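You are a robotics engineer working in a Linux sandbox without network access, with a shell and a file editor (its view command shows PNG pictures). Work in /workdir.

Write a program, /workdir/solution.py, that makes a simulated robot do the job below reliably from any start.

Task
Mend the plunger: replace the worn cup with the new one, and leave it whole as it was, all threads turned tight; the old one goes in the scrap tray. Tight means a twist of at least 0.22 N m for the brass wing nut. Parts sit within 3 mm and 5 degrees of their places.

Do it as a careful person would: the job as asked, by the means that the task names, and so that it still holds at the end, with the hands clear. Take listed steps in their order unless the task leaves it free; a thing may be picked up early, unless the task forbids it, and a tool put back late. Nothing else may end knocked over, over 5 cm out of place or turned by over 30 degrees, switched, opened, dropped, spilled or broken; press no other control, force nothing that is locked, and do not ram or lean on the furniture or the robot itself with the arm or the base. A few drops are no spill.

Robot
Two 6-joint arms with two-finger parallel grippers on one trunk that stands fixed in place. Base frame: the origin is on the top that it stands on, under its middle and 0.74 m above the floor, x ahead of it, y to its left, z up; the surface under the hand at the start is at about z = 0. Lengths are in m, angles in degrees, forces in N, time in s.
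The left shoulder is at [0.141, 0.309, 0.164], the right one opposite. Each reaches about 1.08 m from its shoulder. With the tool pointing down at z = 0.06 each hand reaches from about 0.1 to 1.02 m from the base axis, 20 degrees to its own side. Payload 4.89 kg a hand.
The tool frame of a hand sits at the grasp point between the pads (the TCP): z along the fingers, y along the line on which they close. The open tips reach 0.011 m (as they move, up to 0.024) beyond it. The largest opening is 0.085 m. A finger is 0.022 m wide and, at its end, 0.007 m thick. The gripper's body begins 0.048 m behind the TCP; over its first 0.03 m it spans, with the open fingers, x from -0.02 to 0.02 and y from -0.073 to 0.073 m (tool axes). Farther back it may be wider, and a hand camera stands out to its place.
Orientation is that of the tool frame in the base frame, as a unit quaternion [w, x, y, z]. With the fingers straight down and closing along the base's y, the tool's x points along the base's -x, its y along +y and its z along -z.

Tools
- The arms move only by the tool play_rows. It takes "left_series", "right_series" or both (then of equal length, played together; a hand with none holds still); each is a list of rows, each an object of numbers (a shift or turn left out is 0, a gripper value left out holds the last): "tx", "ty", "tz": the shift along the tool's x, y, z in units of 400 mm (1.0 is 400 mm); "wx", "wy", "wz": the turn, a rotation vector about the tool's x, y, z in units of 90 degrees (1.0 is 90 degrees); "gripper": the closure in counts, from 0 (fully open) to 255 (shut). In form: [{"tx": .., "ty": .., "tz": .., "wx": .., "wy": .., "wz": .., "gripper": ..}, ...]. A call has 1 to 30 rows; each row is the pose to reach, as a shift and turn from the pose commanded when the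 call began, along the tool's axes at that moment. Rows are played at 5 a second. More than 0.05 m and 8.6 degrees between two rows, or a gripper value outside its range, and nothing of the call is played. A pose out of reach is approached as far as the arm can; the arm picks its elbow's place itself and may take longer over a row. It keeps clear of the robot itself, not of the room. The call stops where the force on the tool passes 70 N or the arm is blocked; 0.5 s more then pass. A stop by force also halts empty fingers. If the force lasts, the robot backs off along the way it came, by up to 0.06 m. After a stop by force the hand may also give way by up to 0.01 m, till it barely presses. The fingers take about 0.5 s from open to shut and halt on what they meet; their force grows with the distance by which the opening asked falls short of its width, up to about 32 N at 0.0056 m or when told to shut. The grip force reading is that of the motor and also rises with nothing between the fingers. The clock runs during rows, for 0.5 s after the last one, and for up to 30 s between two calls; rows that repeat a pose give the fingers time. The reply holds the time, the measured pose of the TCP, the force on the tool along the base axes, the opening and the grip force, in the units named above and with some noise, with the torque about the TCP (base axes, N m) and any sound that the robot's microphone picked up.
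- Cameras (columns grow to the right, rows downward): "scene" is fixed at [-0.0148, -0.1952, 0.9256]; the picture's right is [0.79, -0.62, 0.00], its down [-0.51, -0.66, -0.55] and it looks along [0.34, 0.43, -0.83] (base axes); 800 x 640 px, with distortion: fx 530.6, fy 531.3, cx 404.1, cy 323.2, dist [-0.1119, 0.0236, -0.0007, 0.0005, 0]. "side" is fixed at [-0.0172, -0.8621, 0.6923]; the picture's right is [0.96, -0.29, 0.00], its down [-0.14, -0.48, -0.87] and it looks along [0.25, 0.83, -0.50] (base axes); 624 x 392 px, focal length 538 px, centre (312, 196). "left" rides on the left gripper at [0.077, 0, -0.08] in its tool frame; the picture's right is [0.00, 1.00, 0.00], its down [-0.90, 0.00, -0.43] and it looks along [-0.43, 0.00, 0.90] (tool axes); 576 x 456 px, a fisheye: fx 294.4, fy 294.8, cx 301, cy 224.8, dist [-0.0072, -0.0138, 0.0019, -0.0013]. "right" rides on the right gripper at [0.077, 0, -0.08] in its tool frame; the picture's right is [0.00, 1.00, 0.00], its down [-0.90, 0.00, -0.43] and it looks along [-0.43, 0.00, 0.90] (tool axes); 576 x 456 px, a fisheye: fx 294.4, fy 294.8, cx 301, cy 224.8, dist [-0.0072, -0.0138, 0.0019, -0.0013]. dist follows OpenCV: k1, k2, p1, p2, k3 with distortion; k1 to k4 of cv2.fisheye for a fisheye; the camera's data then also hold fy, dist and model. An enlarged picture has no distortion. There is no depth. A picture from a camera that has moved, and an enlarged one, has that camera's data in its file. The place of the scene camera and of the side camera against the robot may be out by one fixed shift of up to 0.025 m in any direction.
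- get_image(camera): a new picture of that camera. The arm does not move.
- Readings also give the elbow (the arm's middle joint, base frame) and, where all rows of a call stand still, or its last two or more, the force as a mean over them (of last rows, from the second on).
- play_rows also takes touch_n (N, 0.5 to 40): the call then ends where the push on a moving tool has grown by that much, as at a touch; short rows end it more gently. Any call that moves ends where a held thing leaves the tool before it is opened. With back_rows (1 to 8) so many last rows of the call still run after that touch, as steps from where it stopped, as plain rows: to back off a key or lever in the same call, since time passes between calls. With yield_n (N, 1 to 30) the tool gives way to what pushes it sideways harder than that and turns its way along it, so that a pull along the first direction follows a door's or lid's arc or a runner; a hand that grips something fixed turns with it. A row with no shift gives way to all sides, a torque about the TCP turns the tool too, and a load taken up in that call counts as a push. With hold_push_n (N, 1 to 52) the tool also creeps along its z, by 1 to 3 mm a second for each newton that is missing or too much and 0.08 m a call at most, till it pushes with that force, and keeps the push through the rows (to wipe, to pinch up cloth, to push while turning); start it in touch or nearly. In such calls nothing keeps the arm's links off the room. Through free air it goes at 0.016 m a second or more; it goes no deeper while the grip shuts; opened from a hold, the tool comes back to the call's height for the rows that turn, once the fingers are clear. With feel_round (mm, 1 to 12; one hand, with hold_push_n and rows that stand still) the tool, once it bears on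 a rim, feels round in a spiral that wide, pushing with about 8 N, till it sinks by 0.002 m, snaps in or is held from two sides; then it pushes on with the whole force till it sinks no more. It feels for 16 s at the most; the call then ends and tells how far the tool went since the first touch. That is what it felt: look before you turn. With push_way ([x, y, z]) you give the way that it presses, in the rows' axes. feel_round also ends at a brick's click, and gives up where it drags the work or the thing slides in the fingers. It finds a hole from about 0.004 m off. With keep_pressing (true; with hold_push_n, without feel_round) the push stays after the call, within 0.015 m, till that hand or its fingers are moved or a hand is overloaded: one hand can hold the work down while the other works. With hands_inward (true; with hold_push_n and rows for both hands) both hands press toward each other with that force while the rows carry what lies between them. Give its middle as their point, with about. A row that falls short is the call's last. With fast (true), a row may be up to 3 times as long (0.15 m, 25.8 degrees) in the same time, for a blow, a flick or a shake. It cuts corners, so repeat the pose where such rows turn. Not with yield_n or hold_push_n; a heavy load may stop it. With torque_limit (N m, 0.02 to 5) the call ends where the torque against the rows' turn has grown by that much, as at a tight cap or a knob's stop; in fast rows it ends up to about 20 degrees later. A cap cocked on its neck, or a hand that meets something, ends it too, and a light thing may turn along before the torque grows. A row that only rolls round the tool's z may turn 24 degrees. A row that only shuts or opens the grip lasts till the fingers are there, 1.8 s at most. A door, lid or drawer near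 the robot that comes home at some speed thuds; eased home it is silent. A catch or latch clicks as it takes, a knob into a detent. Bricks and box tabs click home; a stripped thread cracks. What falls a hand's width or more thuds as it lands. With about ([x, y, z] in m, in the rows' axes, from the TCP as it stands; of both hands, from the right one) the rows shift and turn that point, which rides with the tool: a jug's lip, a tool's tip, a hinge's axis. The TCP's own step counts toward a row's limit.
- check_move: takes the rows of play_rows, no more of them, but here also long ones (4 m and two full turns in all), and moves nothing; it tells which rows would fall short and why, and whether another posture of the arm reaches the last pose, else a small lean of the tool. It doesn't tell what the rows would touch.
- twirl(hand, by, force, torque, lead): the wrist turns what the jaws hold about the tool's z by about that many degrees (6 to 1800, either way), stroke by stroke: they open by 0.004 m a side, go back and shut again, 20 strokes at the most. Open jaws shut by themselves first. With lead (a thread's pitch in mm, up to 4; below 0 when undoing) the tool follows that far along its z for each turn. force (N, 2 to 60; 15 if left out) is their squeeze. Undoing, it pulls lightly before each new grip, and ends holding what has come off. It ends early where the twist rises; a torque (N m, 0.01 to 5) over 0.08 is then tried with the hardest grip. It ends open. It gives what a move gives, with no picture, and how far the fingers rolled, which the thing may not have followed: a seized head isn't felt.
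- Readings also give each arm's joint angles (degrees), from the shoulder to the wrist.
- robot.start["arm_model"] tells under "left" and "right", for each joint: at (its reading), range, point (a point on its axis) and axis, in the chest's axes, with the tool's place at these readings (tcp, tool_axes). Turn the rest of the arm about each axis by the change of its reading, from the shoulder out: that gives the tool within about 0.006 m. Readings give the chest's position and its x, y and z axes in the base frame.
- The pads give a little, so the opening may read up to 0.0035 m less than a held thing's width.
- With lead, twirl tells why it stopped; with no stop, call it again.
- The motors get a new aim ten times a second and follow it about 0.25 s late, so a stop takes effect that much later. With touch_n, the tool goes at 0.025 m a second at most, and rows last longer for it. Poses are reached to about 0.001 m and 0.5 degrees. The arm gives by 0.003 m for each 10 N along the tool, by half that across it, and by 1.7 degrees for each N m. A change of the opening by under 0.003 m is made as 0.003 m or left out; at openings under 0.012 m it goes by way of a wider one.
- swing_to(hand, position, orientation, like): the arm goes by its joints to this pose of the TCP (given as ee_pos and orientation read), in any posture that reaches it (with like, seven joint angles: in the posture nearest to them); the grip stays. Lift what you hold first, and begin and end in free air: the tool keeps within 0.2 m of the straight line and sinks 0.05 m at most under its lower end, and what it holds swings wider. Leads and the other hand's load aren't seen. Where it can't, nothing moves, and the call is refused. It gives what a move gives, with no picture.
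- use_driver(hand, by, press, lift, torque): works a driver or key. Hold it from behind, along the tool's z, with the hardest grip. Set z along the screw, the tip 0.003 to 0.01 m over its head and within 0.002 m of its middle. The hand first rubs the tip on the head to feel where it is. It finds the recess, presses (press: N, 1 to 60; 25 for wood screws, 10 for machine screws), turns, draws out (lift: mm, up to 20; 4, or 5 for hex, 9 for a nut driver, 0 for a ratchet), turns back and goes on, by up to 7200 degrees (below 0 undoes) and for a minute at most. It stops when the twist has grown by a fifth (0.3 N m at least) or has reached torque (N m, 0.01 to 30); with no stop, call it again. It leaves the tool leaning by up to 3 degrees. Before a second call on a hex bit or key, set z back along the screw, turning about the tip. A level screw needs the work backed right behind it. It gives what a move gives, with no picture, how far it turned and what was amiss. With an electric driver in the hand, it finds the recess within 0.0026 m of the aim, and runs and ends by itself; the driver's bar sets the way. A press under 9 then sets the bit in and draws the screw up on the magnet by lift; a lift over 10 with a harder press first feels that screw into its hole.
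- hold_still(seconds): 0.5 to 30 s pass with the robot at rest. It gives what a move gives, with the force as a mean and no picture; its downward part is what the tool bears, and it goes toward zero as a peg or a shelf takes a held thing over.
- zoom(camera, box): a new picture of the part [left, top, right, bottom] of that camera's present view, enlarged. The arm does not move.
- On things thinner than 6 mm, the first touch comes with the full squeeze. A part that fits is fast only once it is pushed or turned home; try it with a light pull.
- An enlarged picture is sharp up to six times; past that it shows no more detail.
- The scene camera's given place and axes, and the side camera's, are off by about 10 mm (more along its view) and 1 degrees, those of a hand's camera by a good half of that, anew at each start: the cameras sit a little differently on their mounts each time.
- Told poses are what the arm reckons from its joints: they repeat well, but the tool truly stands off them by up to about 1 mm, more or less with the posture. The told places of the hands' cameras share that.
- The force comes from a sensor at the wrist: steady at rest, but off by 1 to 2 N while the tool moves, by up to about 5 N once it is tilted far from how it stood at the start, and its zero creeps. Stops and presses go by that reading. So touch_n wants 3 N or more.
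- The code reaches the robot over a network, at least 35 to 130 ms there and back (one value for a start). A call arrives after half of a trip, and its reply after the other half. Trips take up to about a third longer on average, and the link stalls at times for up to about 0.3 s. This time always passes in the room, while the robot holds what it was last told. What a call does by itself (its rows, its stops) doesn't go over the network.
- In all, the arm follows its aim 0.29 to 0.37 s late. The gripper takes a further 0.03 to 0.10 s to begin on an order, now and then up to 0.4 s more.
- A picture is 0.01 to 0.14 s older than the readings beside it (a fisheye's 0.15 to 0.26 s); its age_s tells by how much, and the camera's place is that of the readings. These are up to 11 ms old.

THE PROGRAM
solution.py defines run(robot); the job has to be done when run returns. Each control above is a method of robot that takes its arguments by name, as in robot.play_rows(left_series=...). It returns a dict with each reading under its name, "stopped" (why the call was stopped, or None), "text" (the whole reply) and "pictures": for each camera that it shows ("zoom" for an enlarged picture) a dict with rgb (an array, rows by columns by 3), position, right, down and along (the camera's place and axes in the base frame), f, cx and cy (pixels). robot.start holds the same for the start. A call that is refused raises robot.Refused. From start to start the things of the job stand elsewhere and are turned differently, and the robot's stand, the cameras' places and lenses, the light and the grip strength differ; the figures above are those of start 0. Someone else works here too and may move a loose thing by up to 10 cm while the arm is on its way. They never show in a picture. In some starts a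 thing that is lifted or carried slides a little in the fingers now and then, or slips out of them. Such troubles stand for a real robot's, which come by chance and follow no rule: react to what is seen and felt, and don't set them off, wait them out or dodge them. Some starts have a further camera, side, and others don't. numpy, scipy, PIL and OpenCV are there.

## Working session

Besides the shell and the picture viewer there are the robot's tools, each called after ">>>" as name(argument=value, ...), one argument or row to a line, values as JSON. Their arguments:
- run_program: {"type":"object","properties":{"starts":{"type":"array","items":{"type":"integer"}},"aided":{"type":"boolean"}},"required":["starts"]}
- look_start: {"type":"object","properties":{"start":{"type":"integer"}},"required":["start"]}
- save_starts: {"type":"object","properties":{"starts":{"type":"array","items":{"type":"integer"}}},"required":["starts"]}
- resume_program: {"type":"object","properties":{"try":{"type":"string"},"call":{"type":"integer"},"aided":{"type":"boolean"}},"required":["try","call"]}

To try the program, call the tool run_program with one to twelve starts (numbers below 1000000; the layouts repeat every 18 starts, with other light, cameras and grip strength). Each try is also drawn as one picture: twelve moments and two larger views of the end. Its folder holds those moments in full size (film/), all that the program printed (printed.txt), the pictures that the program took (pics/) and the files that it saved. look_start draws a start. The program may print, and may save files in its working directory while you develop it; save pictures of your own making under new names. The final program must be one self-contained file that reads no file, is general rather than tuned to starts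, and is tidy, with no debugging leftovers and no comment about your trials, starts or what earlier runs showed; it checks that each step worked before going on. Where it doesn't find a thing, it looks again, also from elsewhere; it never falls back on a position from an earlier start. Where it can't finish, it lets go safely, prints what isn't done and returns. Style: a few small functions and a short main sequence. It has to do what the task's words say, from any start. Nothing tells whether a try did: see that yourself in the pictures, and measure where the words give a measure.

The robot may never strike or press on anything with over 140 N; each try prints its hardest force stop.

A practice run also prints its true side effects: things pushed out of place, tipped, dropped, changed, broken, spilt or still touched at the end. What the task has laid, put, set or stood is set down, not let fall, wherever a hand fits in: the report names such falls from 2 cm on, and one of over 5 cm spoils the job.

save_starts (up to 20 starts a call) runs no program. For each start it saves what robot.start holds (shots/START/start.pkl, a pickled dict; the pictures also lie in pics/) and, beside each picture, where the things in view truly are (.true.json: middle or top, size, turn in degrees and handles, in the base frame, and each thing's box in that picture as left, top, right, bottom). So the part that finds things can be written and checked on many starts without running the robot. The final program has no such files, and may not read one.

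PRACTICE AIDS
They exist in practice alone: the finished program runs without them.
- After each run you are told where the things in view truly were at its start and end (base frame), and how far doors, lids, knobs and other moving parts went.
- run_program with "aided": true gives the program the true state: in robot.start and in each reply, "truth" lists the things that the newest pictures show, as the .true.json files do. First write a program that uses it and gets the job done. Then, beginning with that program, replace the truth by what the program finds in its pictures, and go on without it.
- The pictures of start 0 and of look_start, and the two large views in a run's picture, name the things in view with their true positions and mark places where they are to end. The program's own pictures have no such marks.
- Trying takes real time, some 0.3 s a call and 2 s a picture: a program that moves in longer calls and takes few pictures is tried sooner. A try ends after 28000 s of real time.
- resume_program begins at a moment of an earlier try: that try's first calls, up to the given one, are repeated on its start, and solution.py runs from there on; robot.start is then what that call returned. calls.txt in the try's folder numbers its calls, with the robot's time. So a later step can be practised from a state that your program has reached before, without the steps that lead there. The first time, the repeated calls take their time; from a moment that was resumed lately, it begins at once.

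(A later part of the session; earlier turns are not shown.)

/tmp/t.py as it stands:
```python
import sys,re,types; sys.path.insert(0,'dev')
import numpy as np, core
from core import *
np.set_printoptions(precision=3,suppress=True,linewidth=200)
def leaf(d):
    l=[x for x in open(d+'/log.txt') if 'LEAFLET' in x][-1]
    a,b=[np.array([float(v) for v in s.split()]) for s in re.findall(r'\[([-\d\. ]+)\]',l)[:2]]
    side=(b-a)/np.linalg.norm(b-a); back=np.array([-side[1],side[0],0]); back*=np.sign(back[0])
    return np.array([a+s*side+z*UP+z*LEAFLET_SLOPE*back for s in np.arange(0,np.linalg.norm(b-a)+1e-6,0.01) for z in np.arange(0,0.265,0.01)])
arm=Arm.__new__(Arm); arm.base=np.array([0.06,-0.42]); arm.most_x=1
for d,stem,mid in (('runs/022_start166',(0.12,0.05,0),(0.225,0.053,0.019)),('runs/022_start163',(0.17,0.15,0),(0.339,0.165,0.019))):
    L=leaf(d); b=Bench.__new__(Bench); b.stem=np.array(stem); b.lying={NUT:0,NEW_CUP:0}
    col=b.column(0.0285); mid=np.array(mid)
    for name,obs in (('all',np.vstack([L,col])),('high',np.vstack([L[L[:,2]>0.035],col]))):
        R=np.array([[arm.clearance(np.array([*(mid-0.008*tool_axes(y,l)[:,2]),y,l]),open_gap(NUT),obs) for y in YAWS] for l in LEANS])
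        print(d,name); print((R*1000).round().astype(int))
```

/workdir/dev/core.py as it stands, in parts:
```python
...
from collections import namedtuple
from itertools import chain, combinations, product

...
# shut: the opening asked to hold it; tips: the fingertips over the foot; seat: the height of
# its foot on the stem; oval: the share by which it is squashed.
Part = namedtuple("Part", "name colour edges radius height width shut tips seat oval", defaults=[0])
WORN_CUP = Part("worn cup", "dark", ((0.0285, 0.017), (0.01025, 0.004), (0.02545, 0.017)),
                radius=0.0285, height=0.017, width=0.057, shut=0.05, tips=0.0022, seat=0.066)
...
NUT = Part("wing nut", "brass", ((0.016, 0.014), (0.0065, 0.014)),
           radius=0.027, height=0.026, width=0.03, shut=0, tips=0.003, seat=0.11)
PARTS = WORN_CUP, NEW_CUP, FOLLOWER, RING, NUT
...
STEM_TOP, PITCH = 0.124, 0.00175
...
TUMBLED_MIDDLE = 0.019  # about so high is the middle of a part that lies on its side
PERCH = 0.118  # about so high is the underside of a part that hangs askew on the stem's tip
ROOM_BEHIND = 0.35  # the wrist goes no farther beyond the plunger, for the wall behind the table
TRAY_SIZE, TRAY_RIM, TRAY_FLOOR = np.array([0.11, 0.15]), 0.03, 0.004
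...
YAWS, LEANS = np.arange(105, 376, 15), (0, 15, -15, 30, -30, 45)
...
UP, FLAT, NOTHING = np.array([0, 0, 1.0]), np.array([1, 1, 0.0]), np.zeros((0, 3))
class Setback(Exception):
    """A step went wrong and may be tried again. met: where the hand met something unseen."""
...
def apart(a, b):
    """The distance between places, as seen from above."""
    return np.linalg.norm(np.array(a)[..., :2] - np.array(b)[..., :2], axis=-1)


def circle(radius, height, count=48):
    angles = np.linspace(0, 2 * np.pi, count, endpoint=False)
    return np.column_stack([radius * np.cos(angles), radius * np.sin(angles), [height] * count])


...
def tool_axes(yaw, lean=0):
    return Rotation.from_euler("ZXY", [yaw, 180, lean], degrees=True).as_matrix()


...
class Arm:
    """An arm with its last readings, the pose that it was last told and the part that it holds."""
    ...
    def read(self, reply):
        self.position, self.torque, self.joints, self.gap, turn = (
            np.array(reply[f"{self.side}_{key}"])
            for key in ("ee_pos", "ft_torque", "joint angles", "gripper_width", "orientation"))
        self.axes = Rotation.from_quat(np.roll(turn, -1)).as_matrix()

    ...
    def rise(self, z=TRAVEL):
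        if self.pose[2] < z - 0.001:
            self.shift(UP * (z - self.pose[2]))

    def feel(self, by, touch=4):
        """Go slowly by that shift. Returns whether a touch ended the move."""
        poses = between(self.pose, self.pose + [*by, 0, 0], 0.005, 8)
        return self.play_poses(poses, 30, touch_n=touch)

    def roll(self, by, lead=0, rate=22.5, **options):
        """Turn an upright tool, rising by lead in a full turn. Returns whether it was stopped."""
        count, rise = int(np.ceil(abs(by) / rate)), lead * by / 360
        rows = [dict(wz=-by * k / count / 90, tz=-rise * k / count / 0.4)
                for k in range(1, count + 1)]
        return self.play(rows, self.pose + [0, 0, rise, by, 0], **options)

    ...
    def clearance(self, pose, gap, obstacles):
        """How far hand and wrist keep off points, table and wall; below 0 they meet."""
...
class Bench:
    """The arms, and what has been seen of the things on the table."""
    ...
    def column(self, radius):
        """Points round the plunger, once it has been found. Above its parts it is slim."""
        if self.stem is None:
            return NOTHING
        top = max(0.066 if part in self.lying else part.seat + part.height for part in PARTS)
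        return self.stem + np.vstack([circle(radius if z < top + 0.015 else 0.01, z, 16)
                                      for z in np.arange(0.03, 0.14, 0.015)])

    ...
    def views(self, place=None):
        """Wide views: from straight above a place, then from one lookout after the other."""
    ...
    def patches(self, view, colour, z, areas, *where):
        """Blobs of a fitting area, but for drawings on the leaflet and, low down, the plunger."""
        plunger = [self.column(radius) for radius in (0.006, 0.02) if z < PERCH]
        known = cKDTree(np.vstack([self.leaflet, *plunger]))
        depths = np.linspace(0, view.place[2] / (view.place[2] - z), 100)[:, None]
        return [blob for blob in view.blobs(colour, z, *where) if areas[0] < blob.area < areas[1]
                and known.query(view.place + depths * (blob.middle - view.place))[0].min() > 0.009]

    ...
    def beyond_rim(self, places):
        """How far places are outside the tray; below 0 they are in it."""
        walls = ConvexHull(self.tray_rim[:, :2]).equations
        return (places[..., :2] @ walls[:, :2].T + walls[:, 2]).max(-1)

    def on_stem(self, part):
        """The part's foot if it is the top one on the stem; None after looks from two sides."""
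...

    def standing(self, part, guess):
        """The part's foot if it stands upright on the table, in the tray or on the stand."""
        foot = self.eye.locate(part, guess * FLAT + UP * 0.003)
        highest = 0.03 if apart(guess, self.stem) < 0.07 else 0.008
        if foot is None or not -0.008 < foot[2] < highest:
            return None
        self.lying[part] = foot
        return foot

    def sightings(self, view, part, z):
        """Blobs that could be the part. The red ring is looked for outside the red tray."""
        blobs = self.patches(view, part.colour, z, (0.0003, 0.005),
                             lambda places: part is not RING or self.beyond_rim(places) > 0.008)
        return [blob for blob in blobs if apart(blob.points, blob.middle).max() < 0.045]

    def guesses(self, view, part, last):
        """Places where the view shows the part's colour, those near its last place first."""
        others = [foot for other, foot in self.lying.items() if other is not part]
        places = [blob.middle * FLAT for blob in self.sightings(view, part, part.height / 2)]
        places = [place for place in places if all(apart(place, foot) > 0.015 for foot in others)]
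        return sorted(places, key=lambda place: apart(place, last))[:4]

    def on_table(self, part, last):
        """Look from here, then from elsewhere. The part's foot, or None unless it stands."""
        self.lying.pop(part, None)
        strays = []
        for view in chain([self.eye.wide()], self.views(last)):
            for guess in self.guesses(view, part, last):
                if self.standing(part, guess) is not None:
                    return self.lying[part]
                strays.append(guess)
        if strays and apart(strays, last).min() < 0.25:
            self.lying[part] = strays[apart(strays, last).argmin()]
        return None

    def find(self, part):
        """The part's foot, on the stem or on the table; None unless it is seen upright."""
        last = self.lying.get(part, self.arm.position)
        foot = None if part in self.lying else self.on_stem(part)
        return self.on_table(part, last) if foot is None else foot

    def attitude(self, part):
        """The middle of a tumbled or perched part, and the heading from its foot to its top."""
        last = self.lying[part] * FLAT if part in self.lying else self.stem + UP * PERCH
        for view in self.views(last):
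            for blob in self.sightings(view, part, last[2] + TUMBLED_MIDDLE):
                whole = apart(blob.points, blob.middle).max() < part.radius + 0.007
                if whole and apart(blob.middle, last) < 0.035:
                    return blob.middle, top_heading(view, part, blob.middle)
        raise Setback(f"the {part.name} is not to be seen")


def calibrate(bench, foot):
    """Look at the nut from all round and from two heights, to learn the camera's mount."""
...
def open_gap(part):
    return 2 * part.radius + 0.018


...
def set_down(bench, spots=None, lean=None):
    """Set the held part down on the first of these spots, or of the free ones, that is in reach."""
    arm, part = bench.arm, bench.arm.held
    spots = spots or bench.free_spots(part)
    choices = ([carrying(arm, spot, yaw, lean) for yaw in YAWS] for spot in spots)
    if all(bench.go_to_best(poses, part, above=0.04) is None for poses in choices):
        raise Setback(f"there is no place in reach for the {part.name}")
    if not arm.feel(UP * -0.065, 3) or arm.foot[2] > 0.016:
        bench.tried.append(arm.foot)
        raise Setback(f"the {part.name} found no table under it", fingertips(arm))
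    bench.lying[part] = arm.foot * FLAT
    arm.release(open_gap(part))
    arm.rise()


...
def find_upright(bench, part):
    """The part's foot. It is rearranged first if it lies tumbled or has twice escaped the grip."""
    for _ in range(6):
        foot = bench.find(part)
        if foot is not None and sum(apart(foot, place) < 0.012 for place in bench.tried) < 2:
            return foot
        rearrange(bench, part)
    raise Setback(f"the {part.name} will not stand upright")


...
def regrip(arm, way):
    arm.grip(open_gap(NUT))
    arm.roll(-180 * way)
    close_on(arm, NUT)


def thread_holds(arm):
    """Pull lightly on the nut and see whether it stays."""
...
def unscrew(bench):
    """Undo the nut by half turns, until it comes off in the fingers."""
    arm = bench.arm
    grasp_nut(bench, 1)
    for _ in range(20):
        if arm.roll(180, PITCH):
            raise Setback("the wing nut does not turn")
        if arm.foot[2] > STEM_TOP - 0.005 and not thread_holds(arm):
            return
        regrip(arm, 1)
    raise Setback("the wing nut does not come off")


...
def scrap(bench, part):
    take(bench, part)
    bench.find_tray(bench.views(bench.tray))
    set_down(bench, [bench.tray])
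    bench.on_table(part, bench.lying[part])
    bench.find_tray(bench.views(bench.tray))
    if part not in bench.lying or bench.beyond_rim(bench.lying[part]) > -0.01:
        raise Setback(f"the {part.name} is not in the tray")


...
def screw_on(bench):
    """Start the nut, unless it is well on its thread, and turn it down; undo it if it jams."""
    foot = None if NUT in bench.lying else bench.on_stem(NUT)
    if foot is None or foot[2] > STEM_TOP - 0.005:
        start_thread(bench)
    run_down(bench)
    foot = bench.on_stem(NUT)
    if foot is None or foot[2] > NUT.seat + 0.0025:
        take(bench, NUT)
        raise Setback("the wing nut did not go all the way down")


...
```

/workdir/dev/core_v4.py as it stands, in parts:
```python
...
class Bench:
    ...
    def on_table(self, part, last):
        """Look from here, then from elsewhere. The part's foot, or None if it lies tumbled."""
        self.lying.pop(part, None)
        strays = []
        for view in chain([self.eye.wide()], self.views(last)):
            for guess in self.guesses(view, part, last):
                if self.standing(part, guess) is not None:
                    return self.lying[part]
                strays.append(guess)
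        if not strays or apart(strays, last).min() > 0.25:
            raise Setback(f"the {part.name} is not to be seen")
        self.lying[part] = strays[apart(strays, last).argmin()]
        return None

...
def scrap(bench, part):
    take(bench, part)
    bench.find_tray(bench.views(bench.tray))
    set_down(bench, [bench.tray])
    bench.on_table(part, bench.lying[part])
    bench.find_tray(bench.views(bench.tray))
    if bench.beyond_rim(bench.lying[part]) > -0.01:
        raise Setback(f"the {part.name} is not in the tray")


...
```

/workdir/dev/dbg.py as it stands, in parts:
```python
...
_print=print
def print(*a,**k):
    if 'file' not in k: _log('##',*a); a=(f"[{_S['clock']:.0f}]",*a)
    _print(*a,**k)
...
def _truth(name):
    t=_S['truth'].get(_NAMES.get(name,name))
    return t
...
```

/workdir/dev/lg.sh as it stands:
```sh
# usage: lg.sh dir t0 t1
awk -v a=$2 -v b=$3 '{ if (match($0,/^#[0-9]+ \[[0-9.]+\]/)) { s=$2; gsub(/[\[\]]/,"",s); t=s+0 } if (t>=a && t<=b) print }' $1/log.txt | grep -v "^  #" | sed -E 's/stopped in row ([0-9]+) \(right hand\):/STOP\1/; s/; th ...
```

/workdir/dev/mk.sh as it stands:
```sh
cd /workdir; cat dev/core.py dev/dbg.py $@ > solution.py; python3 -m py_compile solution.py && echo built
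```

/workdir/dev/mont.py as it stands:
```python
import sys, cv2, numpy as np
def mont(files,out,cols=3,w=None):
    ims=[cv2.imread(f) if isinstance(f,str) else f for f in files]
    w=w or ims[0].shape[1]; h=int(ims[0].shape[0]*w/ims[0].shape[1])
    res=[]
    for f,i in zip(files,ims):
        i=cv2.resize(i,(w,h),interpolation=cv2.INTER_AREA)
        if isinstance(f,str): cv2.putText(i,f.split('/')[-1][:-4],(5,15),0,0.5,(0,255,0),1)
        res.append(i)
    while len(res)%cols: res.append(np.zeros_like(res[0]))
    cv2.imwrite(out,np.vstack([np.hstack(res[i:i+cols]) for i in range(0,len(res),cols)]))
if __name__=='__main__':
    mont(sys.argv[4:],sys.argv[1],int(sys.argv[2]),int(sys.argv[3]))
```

```bash
cd /workdir; grep -h "passed its limit" runs/024_start168/log.txt runs/024_start170/log.txt | cut -c1-500; bash dev/lg.sh runs/024_start170 178 192 200 | tail -9; python3 - <<'EOF'
import glob,re
n=0
for f in sorted(glob.glob('runs/0[012]*/log.txt')):
    L=open(f).read().split('\n'); n+=1
    for i,l in enumerate(L):
        if 'left the tool' in l and 'rearrange' not in l:
            prev=[x for x in L[:i+1] if ' p=[' in x][-2:]
            ps=[re.search(r'p=(\[.*?\])',x)[1] for x in prev]
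            nxt=[x for x in L[i:i+25] if 'FIT' in x][:3]
            msg=[x for x in L[i:i+4] if x.startswith('## ')]
            o=[(re.search(r'-> (None|\[.*?\])',x)[1], (re.search(r'TRUE (\[.*?\] tilt=\S+)',x) or [0,''])[1]) for x in nxt]
            g=[a for a in o if a[0]!='None']
            print(f[5:17],(msg or [''])[0][3:32],l.split()[2].split('/')[-3:],'z',eval(ps[0])[2],'|',(g or o or [''])[0])
print(n)
EOF
```

```text
#125 [177.2] lay_aside/take/unscrew/roll p=[0.1379, 0.109, 0.1464] yaw=194.0 lean=-1.2 F=[-0.4, -0.5, -0.3] Tz=0.0 w=0.0 g=18.6 heard: thud | stopped in row 6 (right hand): the force on the tool passed its limit at 80 N (the readings are from after the
#129 [187.0] lay_aside/take/unscrew/roll p=[0.2448, 0.1096, 0.1488] yaw=194.4 lean=-1.7 F=[5.4, -0.4, 2.1] Tz=0.0 w=0.0 g=22.1 stopped in row 6 (right hand): the force on the tool passed its limit at 80 N (the readings are from after the
#127 [183.4] grasp/feel p=[0.2214,0.1001,0.1469] yaw=103.5 F=[0.1,-0.2,0.1] Tz=0.01 w=0.072 g=0.0 
#128 [184.8] close_on/grip p=[0.2206,0.0998,0.1469] yaw=103.5 F=[-2.8,-0.8,1.5] Tz=0.01 w=0.0296 g=31.8 
#129 [187.0] unscrew/roll p=[0.2448,0.1096,0.1488] yaw=194.4 lean=-1.7 F=[5.4,-0.4,2.1] Tz=0.0 w=0.0 g=22.1 STOP6 the force on the tool passed its limit at 80 N (the readings are from after the
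## taking off the wing nut: the wing nut does not turn
#130 [188.6] free_hand/grip p=[0.2462,0.1096,0.1483] yaw=194.5 F=[0.2,-0.2,0.0] Tz=-0.01 w=0.0752 g=0.2 
#131 [190.1] shift/move p=[0.2462,0.1097,0.1995] yaw=194.5 F=[0.2,-0.4,-0.3] Tz=-0.01 w=0.0752 g=0.2 
   FIT wing nut guess=[0.221  0.1003 0.116 ] -> [0.2207 0.1004 0.1205] shown=[0.81 1.  ] TRUE [0.22 0.1  0.12] tilt=0 yaw=74.0 err=[0.7 0.4 0.5]
   FIT wing nut guess=[0.221  0.1003 0.116 ] -> [0.2207 0.1004 0.1204] shown=[0.81 1.  ] TRUE [0.22 0.1  0.12] tilt=0 yaw=74.0 err=[0.7 0.4 0.4]
   WINGS 77.0 true 74.0
010_start103 putting on the valve ring: th ['rise', 'shift', 'move'] z 0.0232 | ('[0.1988 0.1036 0.0003]', '[0.199 0.104 0.   ] tilt=180')
012_start107 taking off the wing nut: the  ['approach', 'travel', 'roll'] z 0.2003 | ('None', '[0.225 0.023 0.   ] tilt=0')
012_start107 taking off the wing nut: the  ['rise', 'shift', 'move'] z 0.027 | ('None', '[0.215 0.022 0.   ] tilt=0')
012_start108 starting the wing nut: the wi ['rise', 'shift', 'move'] z 0.0269 | ('[0.1338 0.1893 0.0002]', '[0.136 0.189 0.   ] tilt=0')
012_start111 taking off the valve ring: th ['approach', 'travel', 'move'] z 0.1997 | ('[0.3163 0.1876 0.0003]', '[0.318 0.188 0.   ] tilt=0')
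012_start113 putting on the follower: the  ['rise', 'shift', 'move'] z 0.0379 | ('[ 0.214  -0.0362  0.0004]', '[ 0.213 -0.035  0.   ] tilt=0')
012_start114 starting the wing nut: the wi ['approach', 'travel', 'move'] z 0.1995 | ('[ 0.1663  0.1887 -0.001 ]', '[0.167 0.187 0.   ] tilt=0')
013_start119 TUMBLE fail new cup the new c ['approach', 'travel', 'move'] z 0.1998 | 
013_start119 tumbling: the follower slippe ['rise', 'shift', 'move'] z 0.0426 | 
013_start125 TUMBLE fail follower the foll ['approach', 'travel', 'move'] z 0.0274 | 
014_start126 screwing on the wing nut: the ['rise', 'shift', 'move'] z 0.0267 | ('[ 0.1376  0.1852 -0.0025]', '[0.138 0.184 0.   ] tilt=0')
014_start128 putting on the valve ring: th ['approach', 'travel', 'move'] z 0.2003 | ('[ 0.1482  0.1527 -0.0001]', '[0.148 0.152 0.   ] tilt=0')
014_start132 taking off the valve ring: th ['approach', 'travel', 'move'] z 0.1996 | ('[0.1931 0.2285 0.0001]', '[0.192 0.228 0.   ] tilt=0')
014_start132 screwing on the wing nut: the ['rise', 'shift', 'move'] z 0.0272 | ('None', '[-0.059  0.18  -0.01 ] tilt=90')
014_start132 screwing on the wing nut: the ['rise', 'shift', 'move'] z 0.0269 | ('[-0.0321  0.2513 -0.0244]', '[-0.029  0.24  -0.01 ] tilt=90')
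017_start143 starting the nut: the wing nu ['approach', 'travel', 'move'] z 0.1996 | ('None', '[ 0.192  0.192 -0.009] tilt=137')
017_start143 starting the nut: the wing nu ['approach', 'travel', 'move'] z 0.0268 | ('None', '[ 0.162  0.188 -0.01 ] tilt=90')
017_start143 starting the nut: the wing nu ['approach', 'travel', 'move'] z 0.0263 | ('None', '[ 0.163  0.19  -0.01 ] tilt=90')
018_start138 taking off the valve ring: th ['lay_aside', 'take', 'feel'] z 0.1221 | ('[0.27   0.0497 0.0984]', '[0.27  0.05  0.098] tilt=0')
018_start139 taking off the follower: the  ['set_down', 'travel', 'move'] z 0.2 | ('[ 0.2027  0.2167 -0.0014]', '[0.202 0.217 0.   ] tilt=0')
019_start132 dropping: the wing nut slippe ['travel', 'follow', 'move'] z 0.2005 | ('None', '[ 0.222  0.118 -0.01 ] tilt=90')
019_start147 taking off the follower: the  ['travel', 'follow', 'move'] z 0.2005 | ('[0.2038 0.1703 0.0002]', '[0.204 0.169 0.   ] tilt=0')
019_start147 dropping: the follower slippe ['travel', 'follow', 'move'] z 0.1997 | ('[ 0.176   0.2184 -0.0006]', '[0.176 0.216 0.   ] tilt=0')
019_start149 taking off the follower: the  ['lay_aside', 'take', 'feel'] z 0.1081 | ('[0.1195 0.0502 0.071 ]', '[0.12 0.05 0.07] tilt=0')
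019_start149 putting on the follower: the  ['rise', 'shift', 'move'] z 0.0365 | ('[ 0.2104  0.0671 -0.0011]', '[0.21  0.067 0.   ] tilt=0')
020_start146 starting the nut: the wing nu ['rise', 'shift', 'move'] z 0.0263 | ('None', '[ 0.289  0.294 -0.009] tilt=137')
020_start146 starting the nut: the wing nu ['rise', 'shift', 'move'] z 0.0265 | ('[ 0.3275  0.196  -0.0009]', '[0.326 0.194 0.   ] tilt=0')
020_start152 taking off the wing nut: the  ['rise', 'shift', 'move'] z 0.1508 | ('None', '[0.211 0.104 0.103] tilt=42')
020_start157 taking off the valve ring: th ['travel', 'follow', 'move'] z 0.1994 | ('None', '[ 0.33   0.245 -0.006] tilt=103')
020_start157 dropping: the follower slippe ['rise', 'shift', 'move'] z 0.0379 | ('[ 0.35    0.2175 -0.0021]', '[0.351 0.217 0.   ] tilt=0')
020_start158 taking off the follower: the  ['rise', 'shift', 'move'] z 0.1658 | ('[0.2691 0.0999 0.0705]', '[0.27 0.1  0.07] tilt=0')
020_start160 starting the nut: the wing nu ['rise', 'shift', 'move'] z 0.026 | ('[ 0.2103 -0.023  -0.0009]', '[ 0.211 -0.024  0.   ] tilt=0')
022_start162 taking off the wing nut: the  ['travel', 'follow', 'move'] z 0.1996 | ('[ 0.2192  0.0261 -0.0026]', '[0.22  0.027 0.   ] tilt=0')
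023_start204 taking off the follower: the  ['travel', 'follow', 'move'] z 0.1998 | ('[0.0342 0.2237 0.0007]', '')
023_start204 putting on the follower: the  ['rise', 'shift', 'move'] z 0.038 | ('[0.0296 0.2221 0.0004]', '')
023_start210 putting on the follower: the  ['rise', 'shift', 'move'] z 0.038 | ('[ 0.305   0.1781 -0.0012]', '')
024_start166 perching: the valve ring did  ['take', 'draw_off', 'feel'] z 0.1209 | ('[0.1204 0.0496 0.0983]', '[0.12  0.05  0.098] tilt=0')
024_start166 perching: the follower did no ['take', 'draw_off', 'feel'] z 0.1075 | ('[0.1206 0.0491 0.0711]', '[0.12 0.05 0.07] tilt=0')
024_start166 perching: the worn cup did no ['take', 'draw_off', 'feel'] z 0.0882 | ('[0.121  0.0488 0.0655]', '[0.121 0.049 0.066] tilt=0')
024_start169 taking off the wing nut: the  ['travel', 'follow', 'move'] z 0.2007 | ('None', '[ 0.07   0.086 -0.01 ] tilt=90')
024_start169 taking off the follower: the  ['travel', 'follow', 'move'] z 0.2005 | ('[ 0.1136  0.2233 -0.0006]', '[0.115 0.224 0.   ] tilt=0')
109
```

```bash
cd /workdir; grep -n " 18[3-7]\.[0-9] s" runs/024_start170/calls.txt; grep "WINGS" runs/024_start170/log.txt | head -4; cat > dev/x_probe.py <<'EOF'

def _run(robot):
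    arm=Arm(robot,'right')
    for k in range(14):
        st=arm.roll(10,PITCH)
        r=robot.zoom(camera='right',box=[200,150,400,380]) if k%2 else None
        t=_truth('wing nut')
        _print(k,st,arm.position,round(arm.pose[3]),arm.torque,arm.gap,t and (t['yaw'],t['tilt'],t['centre']))
        if st: break
EOF
bash dev/mk.sh dev/x_probe.py
```

```text
127:127 183.4 s play_rows
128:128 184.8 s play_rows
129:129 187.0 s play_rows
   WINGS 86.0 true -90.0
   WINGS 81.0 true 82.0
   WINGS 77.0 true 74.0
built
```

>>> resume_program(
  try="024_start170",
  call=128,
  aided=true,
)

```text
start 170: the program ran to its end; ended at 199 s after 21 calls; force stops 0; side effects: pl nut is still touched; picture: runs/025_start170/film.png
truly, at the start (base frame, m): new cup middle [0.328, 0.009, 0.009], turned 15.0 degrees; brass follower middle [0.22, 0.1, 0.084], turned -90.0 degrees; red valve ring middle [0.22, 0.1, 0.104], turned -90.0 degrees; brass wing nut middle [0.22, 0.1, 0.123], turned -90.0 degrees; worn cup middle [0.22, 0.1, 0.075], turned -90.0 degrees; scrap top [0.21, -0.115, 0.004], turned -90.0 degrees; leaflet middle [0.547, 0.14, 0.133], turned -91.0 degrees
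truly, at the end (base frame, m): new cup middle [0.328, 0.009, 0.009], turned 15.0 degrees; brass follower middle [0.22, 0.1, 0.084], turned -90.0 degrees; red valve ring middle [0.22, 0.1, 0.104], turned -90.0 degrees; brass wing nut middle [0.22, 0.099, 0.135], turned 152.0 degrees; worn cup middle [0.22, 0.1, 0.075], turned -90.0 degrees; scrap top [0.21, -0.115, 0.004], turned -90.0 degrees; scrap tray middle [0.21, -0.115, 0.015], turned -90.0 degrees; leaflet middle [0.547, 0.14, 0.133], turned -91.0 degrees
0 False [0.2205 0.1001 0.1467] 113 [ 0.09  0.09 -0.56] 0.0304 None
1 False [0.2206 0.0999 0.1466] 123 [ 0.03  0.05 -0.4 ] 0.0316 (84.0, 0, [0.22, 0.1, 0.133])
2 False [0.2204 0.1001 0.1465] 133 [ 0.11  0.   -0.97] 0.032 (84.0, 0, [0.22, 0.1, 0.133])
3 False [0.2204 0.1013 0.1462] 143 [-0.1   0.05 -3.88] 0.0364 (84.0, 0, [0.22, 0.1, 0.133])
4 False [0.2203 0.1002 0.1449] 153 [ 0.05  0.04 -8.6 ] 0.046 (84.0, 0, [0.22, 0.1, 0.133])
5 False [0.2271 0.0947 0.1453] 163 [-0.19 -0.17 -1.34] 0.0468 (84.0, 0, [0.22, 0.1, 0.133])
6 False [0.2321 0.093  0.146 ] 173 [-0.08 -0.4  -1.09] 0.042 (84.0, 0, [0.22, 0.1, 0.133])
7 False [0.236  0.1006 0.1478] 183 [ 0.03 -0.46 -0.87] 0.028 (84.0, 0, [0.22, 0.1, 0.133])
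8 False [0.2347 0.1033 0.1487] 193 [ 0.27 -0.86 -0.04] 0.0276 (84.0, 0, [0.22, 0.1, 0.133])
9 False [0.2338 0.1057 0.1491] 203 [ 0.54 -0.74 -0.09] 0.0276 (109.0, 3, [0.219, 0.099, 0.134])
10 False [0.2323 0.1077 0.1495] 213 [ 0.65 -0.69 -0.08] 0.0276 (109.0, 3, [0.219, 0.099, 0.134])
11 False [0.2306 0.1096 0.1497] 223 [ 0.8  -0.6  -0.08] 0.028 (131.0, 3, [0.219, 0.099, 0.135])
12 False [0.2287 0.1112 0.1499] 233 [ 0.92 -0.46 -0.09] 0.028 (131.0, 3, [0.219, 0.099, 0.135])
13 False [0.2265 0.1123 0.1502] 243 [ 0.9  -0.27 -0.08] 0.028 (152.0, 3, [0.22, 0.099, 0.135])
```

```bash
cd /workdir; cat > dev/x_probe.py <<'EOF'

def _run(robot):
    arm=Arm(robot,'right')
    _print('holds',thread_holds(arm),arm.position,arm.torque,arm.gap)
    arm.rise()
    r=robot.zoom(camera='right',box=[200,150,400,380]); t=_truth('wing nut')
    _print(arm.position,arm.gap,t and (t['yaw'],t['tilt'],t['centre']))
EOF
bash dev/mk.sh dev/x_probe.py
```

```text
built
```

>>> resume_program(
  try="024_start170",
  call=128,
  aided=true,
)

```text
start 170: the program ran to its end; ended at 188 s after 3 calls; force stops 0; side effects: pl nut is still touched; picture: runs/026_start170/film.png
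truly, at the start (base frame, m): new cup middle [0.328, 0.009, 0.009], turned 15.0 degrees; brass follower middle [0.22, 0.1, 0.084], turned -90.0 degrees; red valve ring middle [0.22, 0.1, 0.104], turned -90.0 degrees; brass wing nut middle [0.22, 0.1, 0.123], turned -90.0 degrees; worn cup middle [0.22, 0.1, 0.075], turned -90.0 degrees; scrap top [0.21, -0.115, 0.004], turned -90.0 degrees; leaflet middle [0.547, 0.14, 0.133], turned -91.0 degrees
truly, at the end (base frame, m): new cup middle [0.328, 0.009, 0.009], turned 15.0 degrees; brass follower middle [0.22, 0.1, 0.084], turned -90.0 degrees; red valve ring middle [0.22, 0.1, 0.104], turned -90.0 degrees; brass wing nut middle [0.22, 0.1, 0.186], turned 81.0 degrees; worn cup middle [0.22, 0.1, 0.075], turned -90.0 degrees; scrap top [0.21, -0.115, 0.004], turned -90.0 degrees; scrap tray middle [0.21, -0.115, 0.015], turned -90.0 degrees; leaflet middle [0.547, 0.14, 0.133], turned -91.0 degrees
holds False [0.2211 0.1002 0.1498] [0.07 0.02 0.  ] 0.0296
[0.2208 0.1    0.1996] 0.0296 (81.0, 0, [0.22, 0.1, 0.186])
```

```bash
cd /workdir; f(){ grep -n "ENDS\|rearrange/feel\|rearrange/grip.* g=[1-9][0-9]\|^## \|set_down/feel" runs/024_start$1/log.txt | sed -E 's/stopped in row ([0-9]+) \(right hand\):/STOP\1/; s/; the commanded.*//; s/, /,/g; s/ lean=-?0\.[0-9]//;s/the force on the tool changed.*//; s/(lay_aside|scrap)\/take\/find_upright\///; s/ Tz=\S+//; s/ F=\S+//' | cut -d: -f2- | cut -c1-150; }; for s in 161 167 169; do f $s | sed -n '/LET GO worn/,$p' | grep ENDS | cut -c1-40 | head -3; done; echo 166; f 166 | sed -n '/LET GO follower/,$p' | head -12; echo 168; f 168 | sed -n '/LET GO worn/,$p' | head -10;  echo 171; f 171 | head -44
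```

```text
   ENDS [ 0.0355 -0.0265  0.019 ] 265 []
   ENDS [ 0.0363 -0.0277  0.019 ] 100 []
   ENDS [ 0.0337 -0.0284  0.019 ] 95 []
   ENDS [-0.02    0.0129  0.019 ] 180 []
   ENDS [-0.0203  0.0131  0.019 ] 175 []
   ENDS [-0.0201  0.0124  0.019 ] 170 []
   ENDS [ 0.0321 -0.0304  0.019 ] 260 []
   ENDS [-0.0097 -0.0272  0.019 ] 55 []
   ENDS [-0.0141 -0.0284  0.019 ] 275 []
166
## LET GO follower (170,0.017)
   ENDS [0.0675 0.0334 0.019 ] 185 [('brass follower',[0.064,0.028,0.016],172,-20.0)]
#333 [398.4] rearrange/feel p=[0.068,0.0335,0.0391] yaw=180.1 w=0.0637 g=0.0 STOP12 
## taking off the follower: a finger met something at the follower
   ENDS [0.067  0.0335 0.019 ] 185 [('brass follower',[0.064,0.029,0.016],173,-20.0)]
#401 [446.9] rearrange/feel p=[0.0666,0.0336,0.0391] yaw=180.1 w=0.0637 g=0.2 STOP12 
## taking off the follower: a finger met something at the follower
   ENDS [0.0666 0.0336 0.019 ] 75 [('brass follower',[0.064,0.029,0.016],173,-20.0)]
#470 [496.3] rearrange/feel p=[0.0669,0.0335,0.0392] yaw=179.8 w=0.0637 g=0.0 STOP12 
## taking off the follower: a finger met something at the follower
   ENDS [0.0657 0.0339 0.019 ] 75 [('brass follower',[0.064,0.029,0.016],174,-20.0)]
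#554 [546.8] rearrange/feel p=[0.0653,0.0339,0.0392] yaw=180.2 w=0.0637 g=0.1 STOP12 
168
## LET GO worn cup (90,0.028)
   ENDS [ 0.0916 -0.029   0.019 ] 270 []
#410 [450.7] rearrange/feel p=[0.0911,-0.0289,0.0184] yaw=344.8 w=0.0751 g=0.2 STOP15 
#413 [454.7] rearrange/grip p=[0.0908,-0.0292,0.0557] yaw=344.8 w=0.0 g=17.8 
## scrapping the worn cup: the fingers did not close on the worn cup
   ENDS [ 0.0919 -0.0285  0.019 ] 270 []
#515 [519.7] rearrange/feel p=[0.0914,-0.0288,0.0445] yaw=285.1 w=0.0755 g=0.7 STOP11 
## scrapping the worn cup: a finger met something at the worn cup
   ENDS [ 0.0945 -0.0283  0.019 ] 265 []
#606 [584.7] rearrange/feel p=[0.095,-0.0275,0.0186] yaw=329.7 w=0.0751 g=0.2 STOP15 
171
## LET GO wing nut (40,0.129)
## taking off the wing nut: the wing nut is not to be seen
   ENDS [0.046  0.1085 0.019 ] 145 [('new cup',[0.023,0.124,0.009],0,-143.0)]
#243 [297.1] rearrange/feel p=[0.046,0.1088,0.0195] yaw=224.9 w=0.0724 g=0.4 right hand out of reach,approached as far as the arm can: row 15 (row 15:
#245 [300.0] rearrange/grip p=[0.046,0.1094,0.0283] yaw=224.9 w=0.0059 g=33.4 
#251 [311.1] rearrange/set_down/feel p=[0.3861,-0.0659,0.0281] yaw=225.0 w=0.0059 g=33.0 STOP12 
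   ENDS [0.2143 0.0848 0.137 ] 330 [('brass follower',[0.22,0.1,0.084],0,-90.0),('red valve ring',[0.219,0.098,0.108],16,-89.0),('brass wing nut',[0.2
#293 [355.9] rearrange/feel p=[0.2144,0.0845,0.1302] yaw=225.1 w=0.0724 g=0.0 
#295 [358.6] rearrange/grip p=[0.2066,0.0894,0.1384] yaw=226.0 w=0.0297 g=34.4 
#301 [367.7] rearrange/set_down/feel p=[0.3785,-0.0622,0.0389] yaw=225.0 w=0.0297 g=35.1 STOP8 
   ENDS [ 0.3643 -0.0475  0.019 ] 140 [('new cup',[0.368,-0.048,0.009],0,-152.0),('brass wing nut',[0.363,-0.044,0.02],90,56.0)]
#352 [418.2] rearrange/feel p=[0.3647,-0.0479,0.0156] yaw=140.0 w=0.0721 g=0.0 STOP15 
#354 [421.4] rearrange/grip p=[0.3643,-0.048,0.0215] yaw=140.0 w=0.0564 g=35.1 
#392 [437.0] rearrange/set_down/feel p=[0.2209,0.2575,0.036] yaw=134.8 lean=55.0 w=0.0564 g=34.5 STOP9 
## taking off the wing nut: the wing nut is not to be seen
   ENDS [ 0.3844 -0.0252  0.019 ] 200 [('brass wing nut',[0.381,-0.025,0.012],137,102.0)]
#514 [550.6] rearrange/feel p=[0.3853,-0.0253,0.0157] yaw=200.1 w=0.0724 g=0.3 STOP15 
#516 [553.7] rearrange/grip p=[0.3853,-0.0254,0.0215] yaw=200.0 w=0.0548 g=34.5 
#554 [569.8] rearrange/set_down/feel p=[0.221,0.2572,0.0357] yaw=134.9 lean=55.0 w=0.0543 g=33.9 STOP9 
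## taking off the wing nut: a finger met something at the wing nut
#584 [606.9] lay_aside/set_down/feel p=[0.1522,0.2155,0.0267] yaw=255.0 w=0.0297 g=34.9 STOP10 
## LET GO valve ring (0,0.104)
#624 [653.2] lay_aside/set_down/feel p=[0.2554,0.2298,0.0219] yaw=209.9 w=0.0497 g=20.6 STOP10 
## LET GO follower (0,0.084)
#663 [701.9] lay_aside/set_down/feel p=[0.1135,0.1279,0.0374] yaw=195.4 w=0.0335 g=34.6 STOP10 
## LET GO worn cup (0,0.075)
#707 [754.6] scrap/set_down/feel p=[0.2092,-0.1186,0.0263] yaw=180.0 w=0.0556 g=27.0 STOP10 
## The plunger is mended.
```

```bash
cd /workdir; python3 - <<'EOF'
import re
s=open('/tmp/t.py').read()
s=s[:s.index("for d,stem,mid")]+'''
for d,stem,mid,part,lying in (('runs/024_start163',(0.17,0.15,0),(0.258,0.18,0.019),WORN_CUP,PARTS),):
    L=leaf(d); b=Bench.__new__(Bench); b.stem=np.array(stem); b.lying={p:0 for p in lying}
    col=b.column(0.0285); mid=np.array(mid)
    for name,obs in (('leaf',L),('col',col),('all',np.vstack([L,col]))):
        R=np.array([[arm.clearance(np.array([*(mid-0.008*tool_axes(y,l)[:,2]),y,l]),open_gap(part),obs) for y in YAWS] for l in LEANS])
        print(d,name); print((R*1000).round().astype(int))
'''
open('/tmp/t2.py','w').write(s)
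EOF
python3 /tmp/t2.py; grep "LEAFLET" runs/024_start163/log.txt | cut -c1-90; bash dev/lg.sh runs/024_start163 445 482 200 | grep -v "FIT\|follow/"
```

```text
runs/024_start163 leaf
[[-19 -18 -18 -15 -14 -14 -12 -11 -16 -19 -18 -18 -19 -18 -18 -15 -14 -14 -17]
 [-19 -25 -33 -31 -26 -26 -29 -33 -29 -24 -21 -16 -19 -18 -15 -14 -19 -22 -24]
 [-19 -18 -15 -14  -8  -9 -10 -11  -9  -7  -8 -16 -19 -25 -33 -31 -26 -26 -29]
 [ -2  -9 -16 -23 -42 -48 -55 -41 -39 -35 -32 -17 -17 -17 -12 -10  -6 -10 -10]
 [-17 -17 -12 -10  -6 -10 -10 -10 -10  -7  -3   1  -2  -9 -16 -23 -42 -48 -55]
 [  2   1  -3 -11 -14 -27 -57 -37 -54 -39 -47 -17 -16 -16 -13 -12  -7  -9 -11]]
runs/024_start163 col
[[ -8  -6   0  11  12  -5 -21 -16   6  12   3  -5  -8  -6   0  11  27  27  27]
 [ -8  -2   7  21  17  -1   1   0   6  26  13   4  -5 -10 -10  -3  -5   5  10]
 [ -5 -10 -10  -3  -5 -14 -25 -17 -10  -7  -8 -11  -8  -2   7  21  34  44  46]
 [ -4   4  13  23  18  20  22  21  17  26  18   8   1  -9 -16 -16 -18 -30 -26]
 [  1  -9 -16 -16 -18 -30 -26 -28 -28 -11 -18 -13  -4   4  13  23  34  43  47]
 [ -3   7  15  21  31  39  42  41  36  26  17  11   2  -4 -15 -17 -18 -39 -40]]
runs/024_start163 all
[[-19 -18 -18 -15 -14 -14 -21 -16 -16 -19 -18 -18 -19 -18 -18 -15 -14 -14 -17]
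 [-19 -25 -33 -31 -26 -26 -29 -33 -29 -24 -21 -16 -19 -18 -15 -14 -19 -22 -24]
 [-19 -18 -15 -14  -8 -14 -25 -17 -10  -7  -8 -16 -19 -25 -33 -31 -26 -26 -29]
 [ -4  -9 -16 -23 -42 -48 -55 -41 -39 -35 -32 -17 -17 -17 -16 -16 -18 -30 -26]
 [-17 -17 -16 -16 -18 -30 -26 -28 -28 -11 -18 -13  -4  -9 -16 -23 -42 -48 -55]
 [ -3   1  -3 -11 -14 -27 -57 -37 -54 -39 -47 -17 -16 -16 -15 -17 -18 -39 -40]]
   LEAFLET 1242 [ 0.3887  0.6214 -0.    ] [ 0.2422  0.1959 -0.    ] {'name': 'leaflet', 'c
   LEAFLET 1269 [ 0.3729  0.6346 -0.    ] [ 0.2307  0.1971 -0.    ] {'name': 'leaflet', 'c
   ENDS [0.2512 0.1744 0.019 ] 150 [('worn cup',[0.258,0.18,0.009],180,62.0)]
#1323 [456.0] rearrange/grip p=[0.1906,-0.04,0.36] yaw=180.0 F=[0.4,0.0,0.1] Tz=0.02 w=0.0752 g=0.1 
## scrapping the worn cup: the hand has no room or reach at the worn cup
#1355 [479.8] grasp/grip p=[0.161,0.1803,0.3306] yaw=329.9 F=[0.1,0.1,0.3] Tz=0.02 w=0.0752 g=0.0 
## scrapping the worn cup: the hand has no room or reach at the worn cup
```

```bash
cd /workdir; cp dev/core.py dev/core_v6.py; python3 - <<'EOF'
p='dev/core.py'; s=open(p).read()
def rep(a,b):
    global s
    assert s.count(a)==1,(s.count(a),a)
    s=s.replace(a,b)
rep('''PERCH = 0.118  # about so high is the middle of a part that hangs askew on the stem's tip
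''' if 0 else '''PERCH = 0.118  # about so high is the underside of a part that hangs askew on the stem's tip
''','')
rep('''# its foot on the stem; oval: the share by which it is squashed.
Part = namedtuple("Part", "name colour edges radius height width shut tips seat oval", defaults=[0])
''','''# its foot on the stem; perch: the height of its middle if it is caught askew on the stem;
# oval: the share by which it is squashed.
Part = namedtuple("Part", "name colour edges radius height width shut tips seat perch oval",
                  defaults=(0.113, 0))
''')
rep("tips=0.003, seat=0.11)","tips=0.003, seat=0.11, perch=0.137)")
rep("for radius in (0.006, 0.02) if z < PERCH]","for radius in (0.006, 0.02) if z < 0.1]")
rep('''def circle(radius, height, count=48):''','''def count_at(place, places):
    return sum(apart(place, other) < 0.015 for other in places)


def circle(radius, height, count=48):''')
rep('''        others = [foot for other, foot in self.lying.items() if other is not part]
        places = [blob.middle * FLAT for blob in self.sightings(view, part, part.height / 2)]
        places = [place for place in places if all(apart(place, foot) > 0.015 for foot in others)]
        return sorted(places, key=lambda place: apart(place, last))[:4]
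''','''        taken = [(foot, other.radius + 0.003) for other, foot in self.lying.items()]
        places = [blob.middle * FLAT for blob in self.sightings(view, part, part.height / 2)]
        places = [place for place in places
                  if all(apart(place, middle) > radius for middle, radius in [*taken, MAST])]
        return sorted(places, key=lambda place: apart(place, last))[:4]
''')
rep('''        """Look from here, then from elsewhere. The part's foot, or None unless it stands."""
''','''        """Look from here, then from elsewhere. The part's foot, or None if it lies tumbled."""
''')
rep('''                strays.append(guess)
        if strays and apart(strays, last).min() < 0.25:
            self.lying[part] = strays[apart(strays, last).argmin()]
        return None
''','''                if apart(guess, last) < 0.28:
                    strays.append(guess)
        if not strays:
            raise Setback(f"the {part.name} is not to be seen")
        self.lying[part] = max(strays, key=lambda at: count_at(at, strays) - count_at(at, self.tried))
        return None
''')
rep('''        """The part's foot, on the stem or on the table; None unless it is seen upright."""
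        last = self.lying.get(part, self.arm.position)
        foot = None if part in self.lying else self.on_stem(part)
        return self.on_table(part, last) if foot is None else foot
''','''        """The part's foot, on the stem or on the table; None if it is perched or tumbled."""
        last = self.lying.get(part, self.arm.position)
        if part not in self.lying:
            foot = self.on_stem(part)
            if foot is not None or self.perched(part):
                return foot
        return self.on_table(part, last)
''')
rep('''    def standing(self, part, guess):''','''    def perched(self, part):
        """Whether the part is caught askew on the stem."""
        return any(apart(blob.middle, self.stem) < 0.025 and blob.area > 0.6 * part.width ** 2
                   for view in islice(self.views(self.stem), 1)
                   for blob in self.sightings(view, part, part.perch))

    def standing(self, part, guess):''')
rep("from itertools import chain, combinations, product","from itertools import chain, combinations, islice, product")
rep('''        last = self.lying[part] * FLAT if part in self.lying else self.stem + UP * PERCH
        for view in self.views(last):
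            for blob in self.sightings(view, part, last[2] + TUMBLED_MIDDLE):
''','''        last, z = self.lying.get(part, self.stem), TUMBLED_MIDDLE if part in self.lying else part.perch
        for view in self.views(last):
            for blob in self.sightings(view, part, z):
''')
rep('''        raise Setback(f"the {part.name} is not to be seen")


def calibrate''','''        self.tried.append(last)
        raise Setback(f"the {part.name} cannot be made out")


def calibrate''')
rep("    if part not in bench.lying or bench.beyond_rim(bench.lying[part]) > -0.01:","    if bench.beyond_rim(bench.lying[part]) > -0.01:")
rep("sum(apart(foot, place) < 0.012 for place in bench.tried) < 2","count_at(foot, bench.tried) < 2")
rep('''    if not arm.feel(UP * -0.065, 3) or arm.foot[2] > 0.016:
''','''    if not arm.feel(UP * -0.065, 3) or arm.foot[2] > 0.016 + 0.003 * len(bench.tried):
''')
rep('''ROOM_BEHIND =''','''MAST = (0, 0), 0.055  # the middle and the radius of its foot
ROOM_BEHIND =''')
rep('''    for _ in range(20):
        if arm.roll(180, PITCH):
            raise Setback("the wing nut does not turn")
        if arm.foot[2] > STEM_TOP - 0.005 and not thread_holds(arm):
            return
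        regrip(arm, 1)
''','''    for half_turns in range(20):
        if arm.foot[2] > STEM_TOP - 0.006 and not thread_holds(arm):
            return
        if half_turns:
            regrip(arm, 1)
        if arm.roll(180, PITCH):
            raise Setback("the wing nut does not turn")
''')
rep("if foot is None or foot[2] > STEM_TOP - 0.005:","if foot is None or foot[2] > STEM_TOP - 0.006:")
open(p,'w').write(s)
EOF
awk 'length>100' dev/core.py; grep -n "hang" dev/core.py
```

```text
        self.lying[part] = max(strays, key=lambda at: count_at(at, strays) - count_at(at, self.tried))
        last, z = self.lying.get(part, self.stem), TUMBLED_MIDDLE if part in self.lying else part.perch
95:    change = goal - start
96:    count = int(np.ceil(max(np.linalg.norm(change[:3]) / step, np.hypot(*change[3:]) / turn, 1)))
97:    return [start + change * (k + 1) / count for k in range(count)]
107:        self.held, self.load, self.hang, self.asked_gap = None, np.zeros(3), 0, 0
127:        """The foot of the part that was last gripped: hang under the tool's point load."""
128:        return self.position + self.axes @ self.load - UP * self.hang
132:        self.load, self.hang = (place - self.position) @ self.axes, 0
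679:    return np.array([*(foot + UP * arm.hang - tool_axes(yaw, lean) @ arm.load), yaw, lean])
774:    arm.foot, arm.hang = middle, part.radius
```

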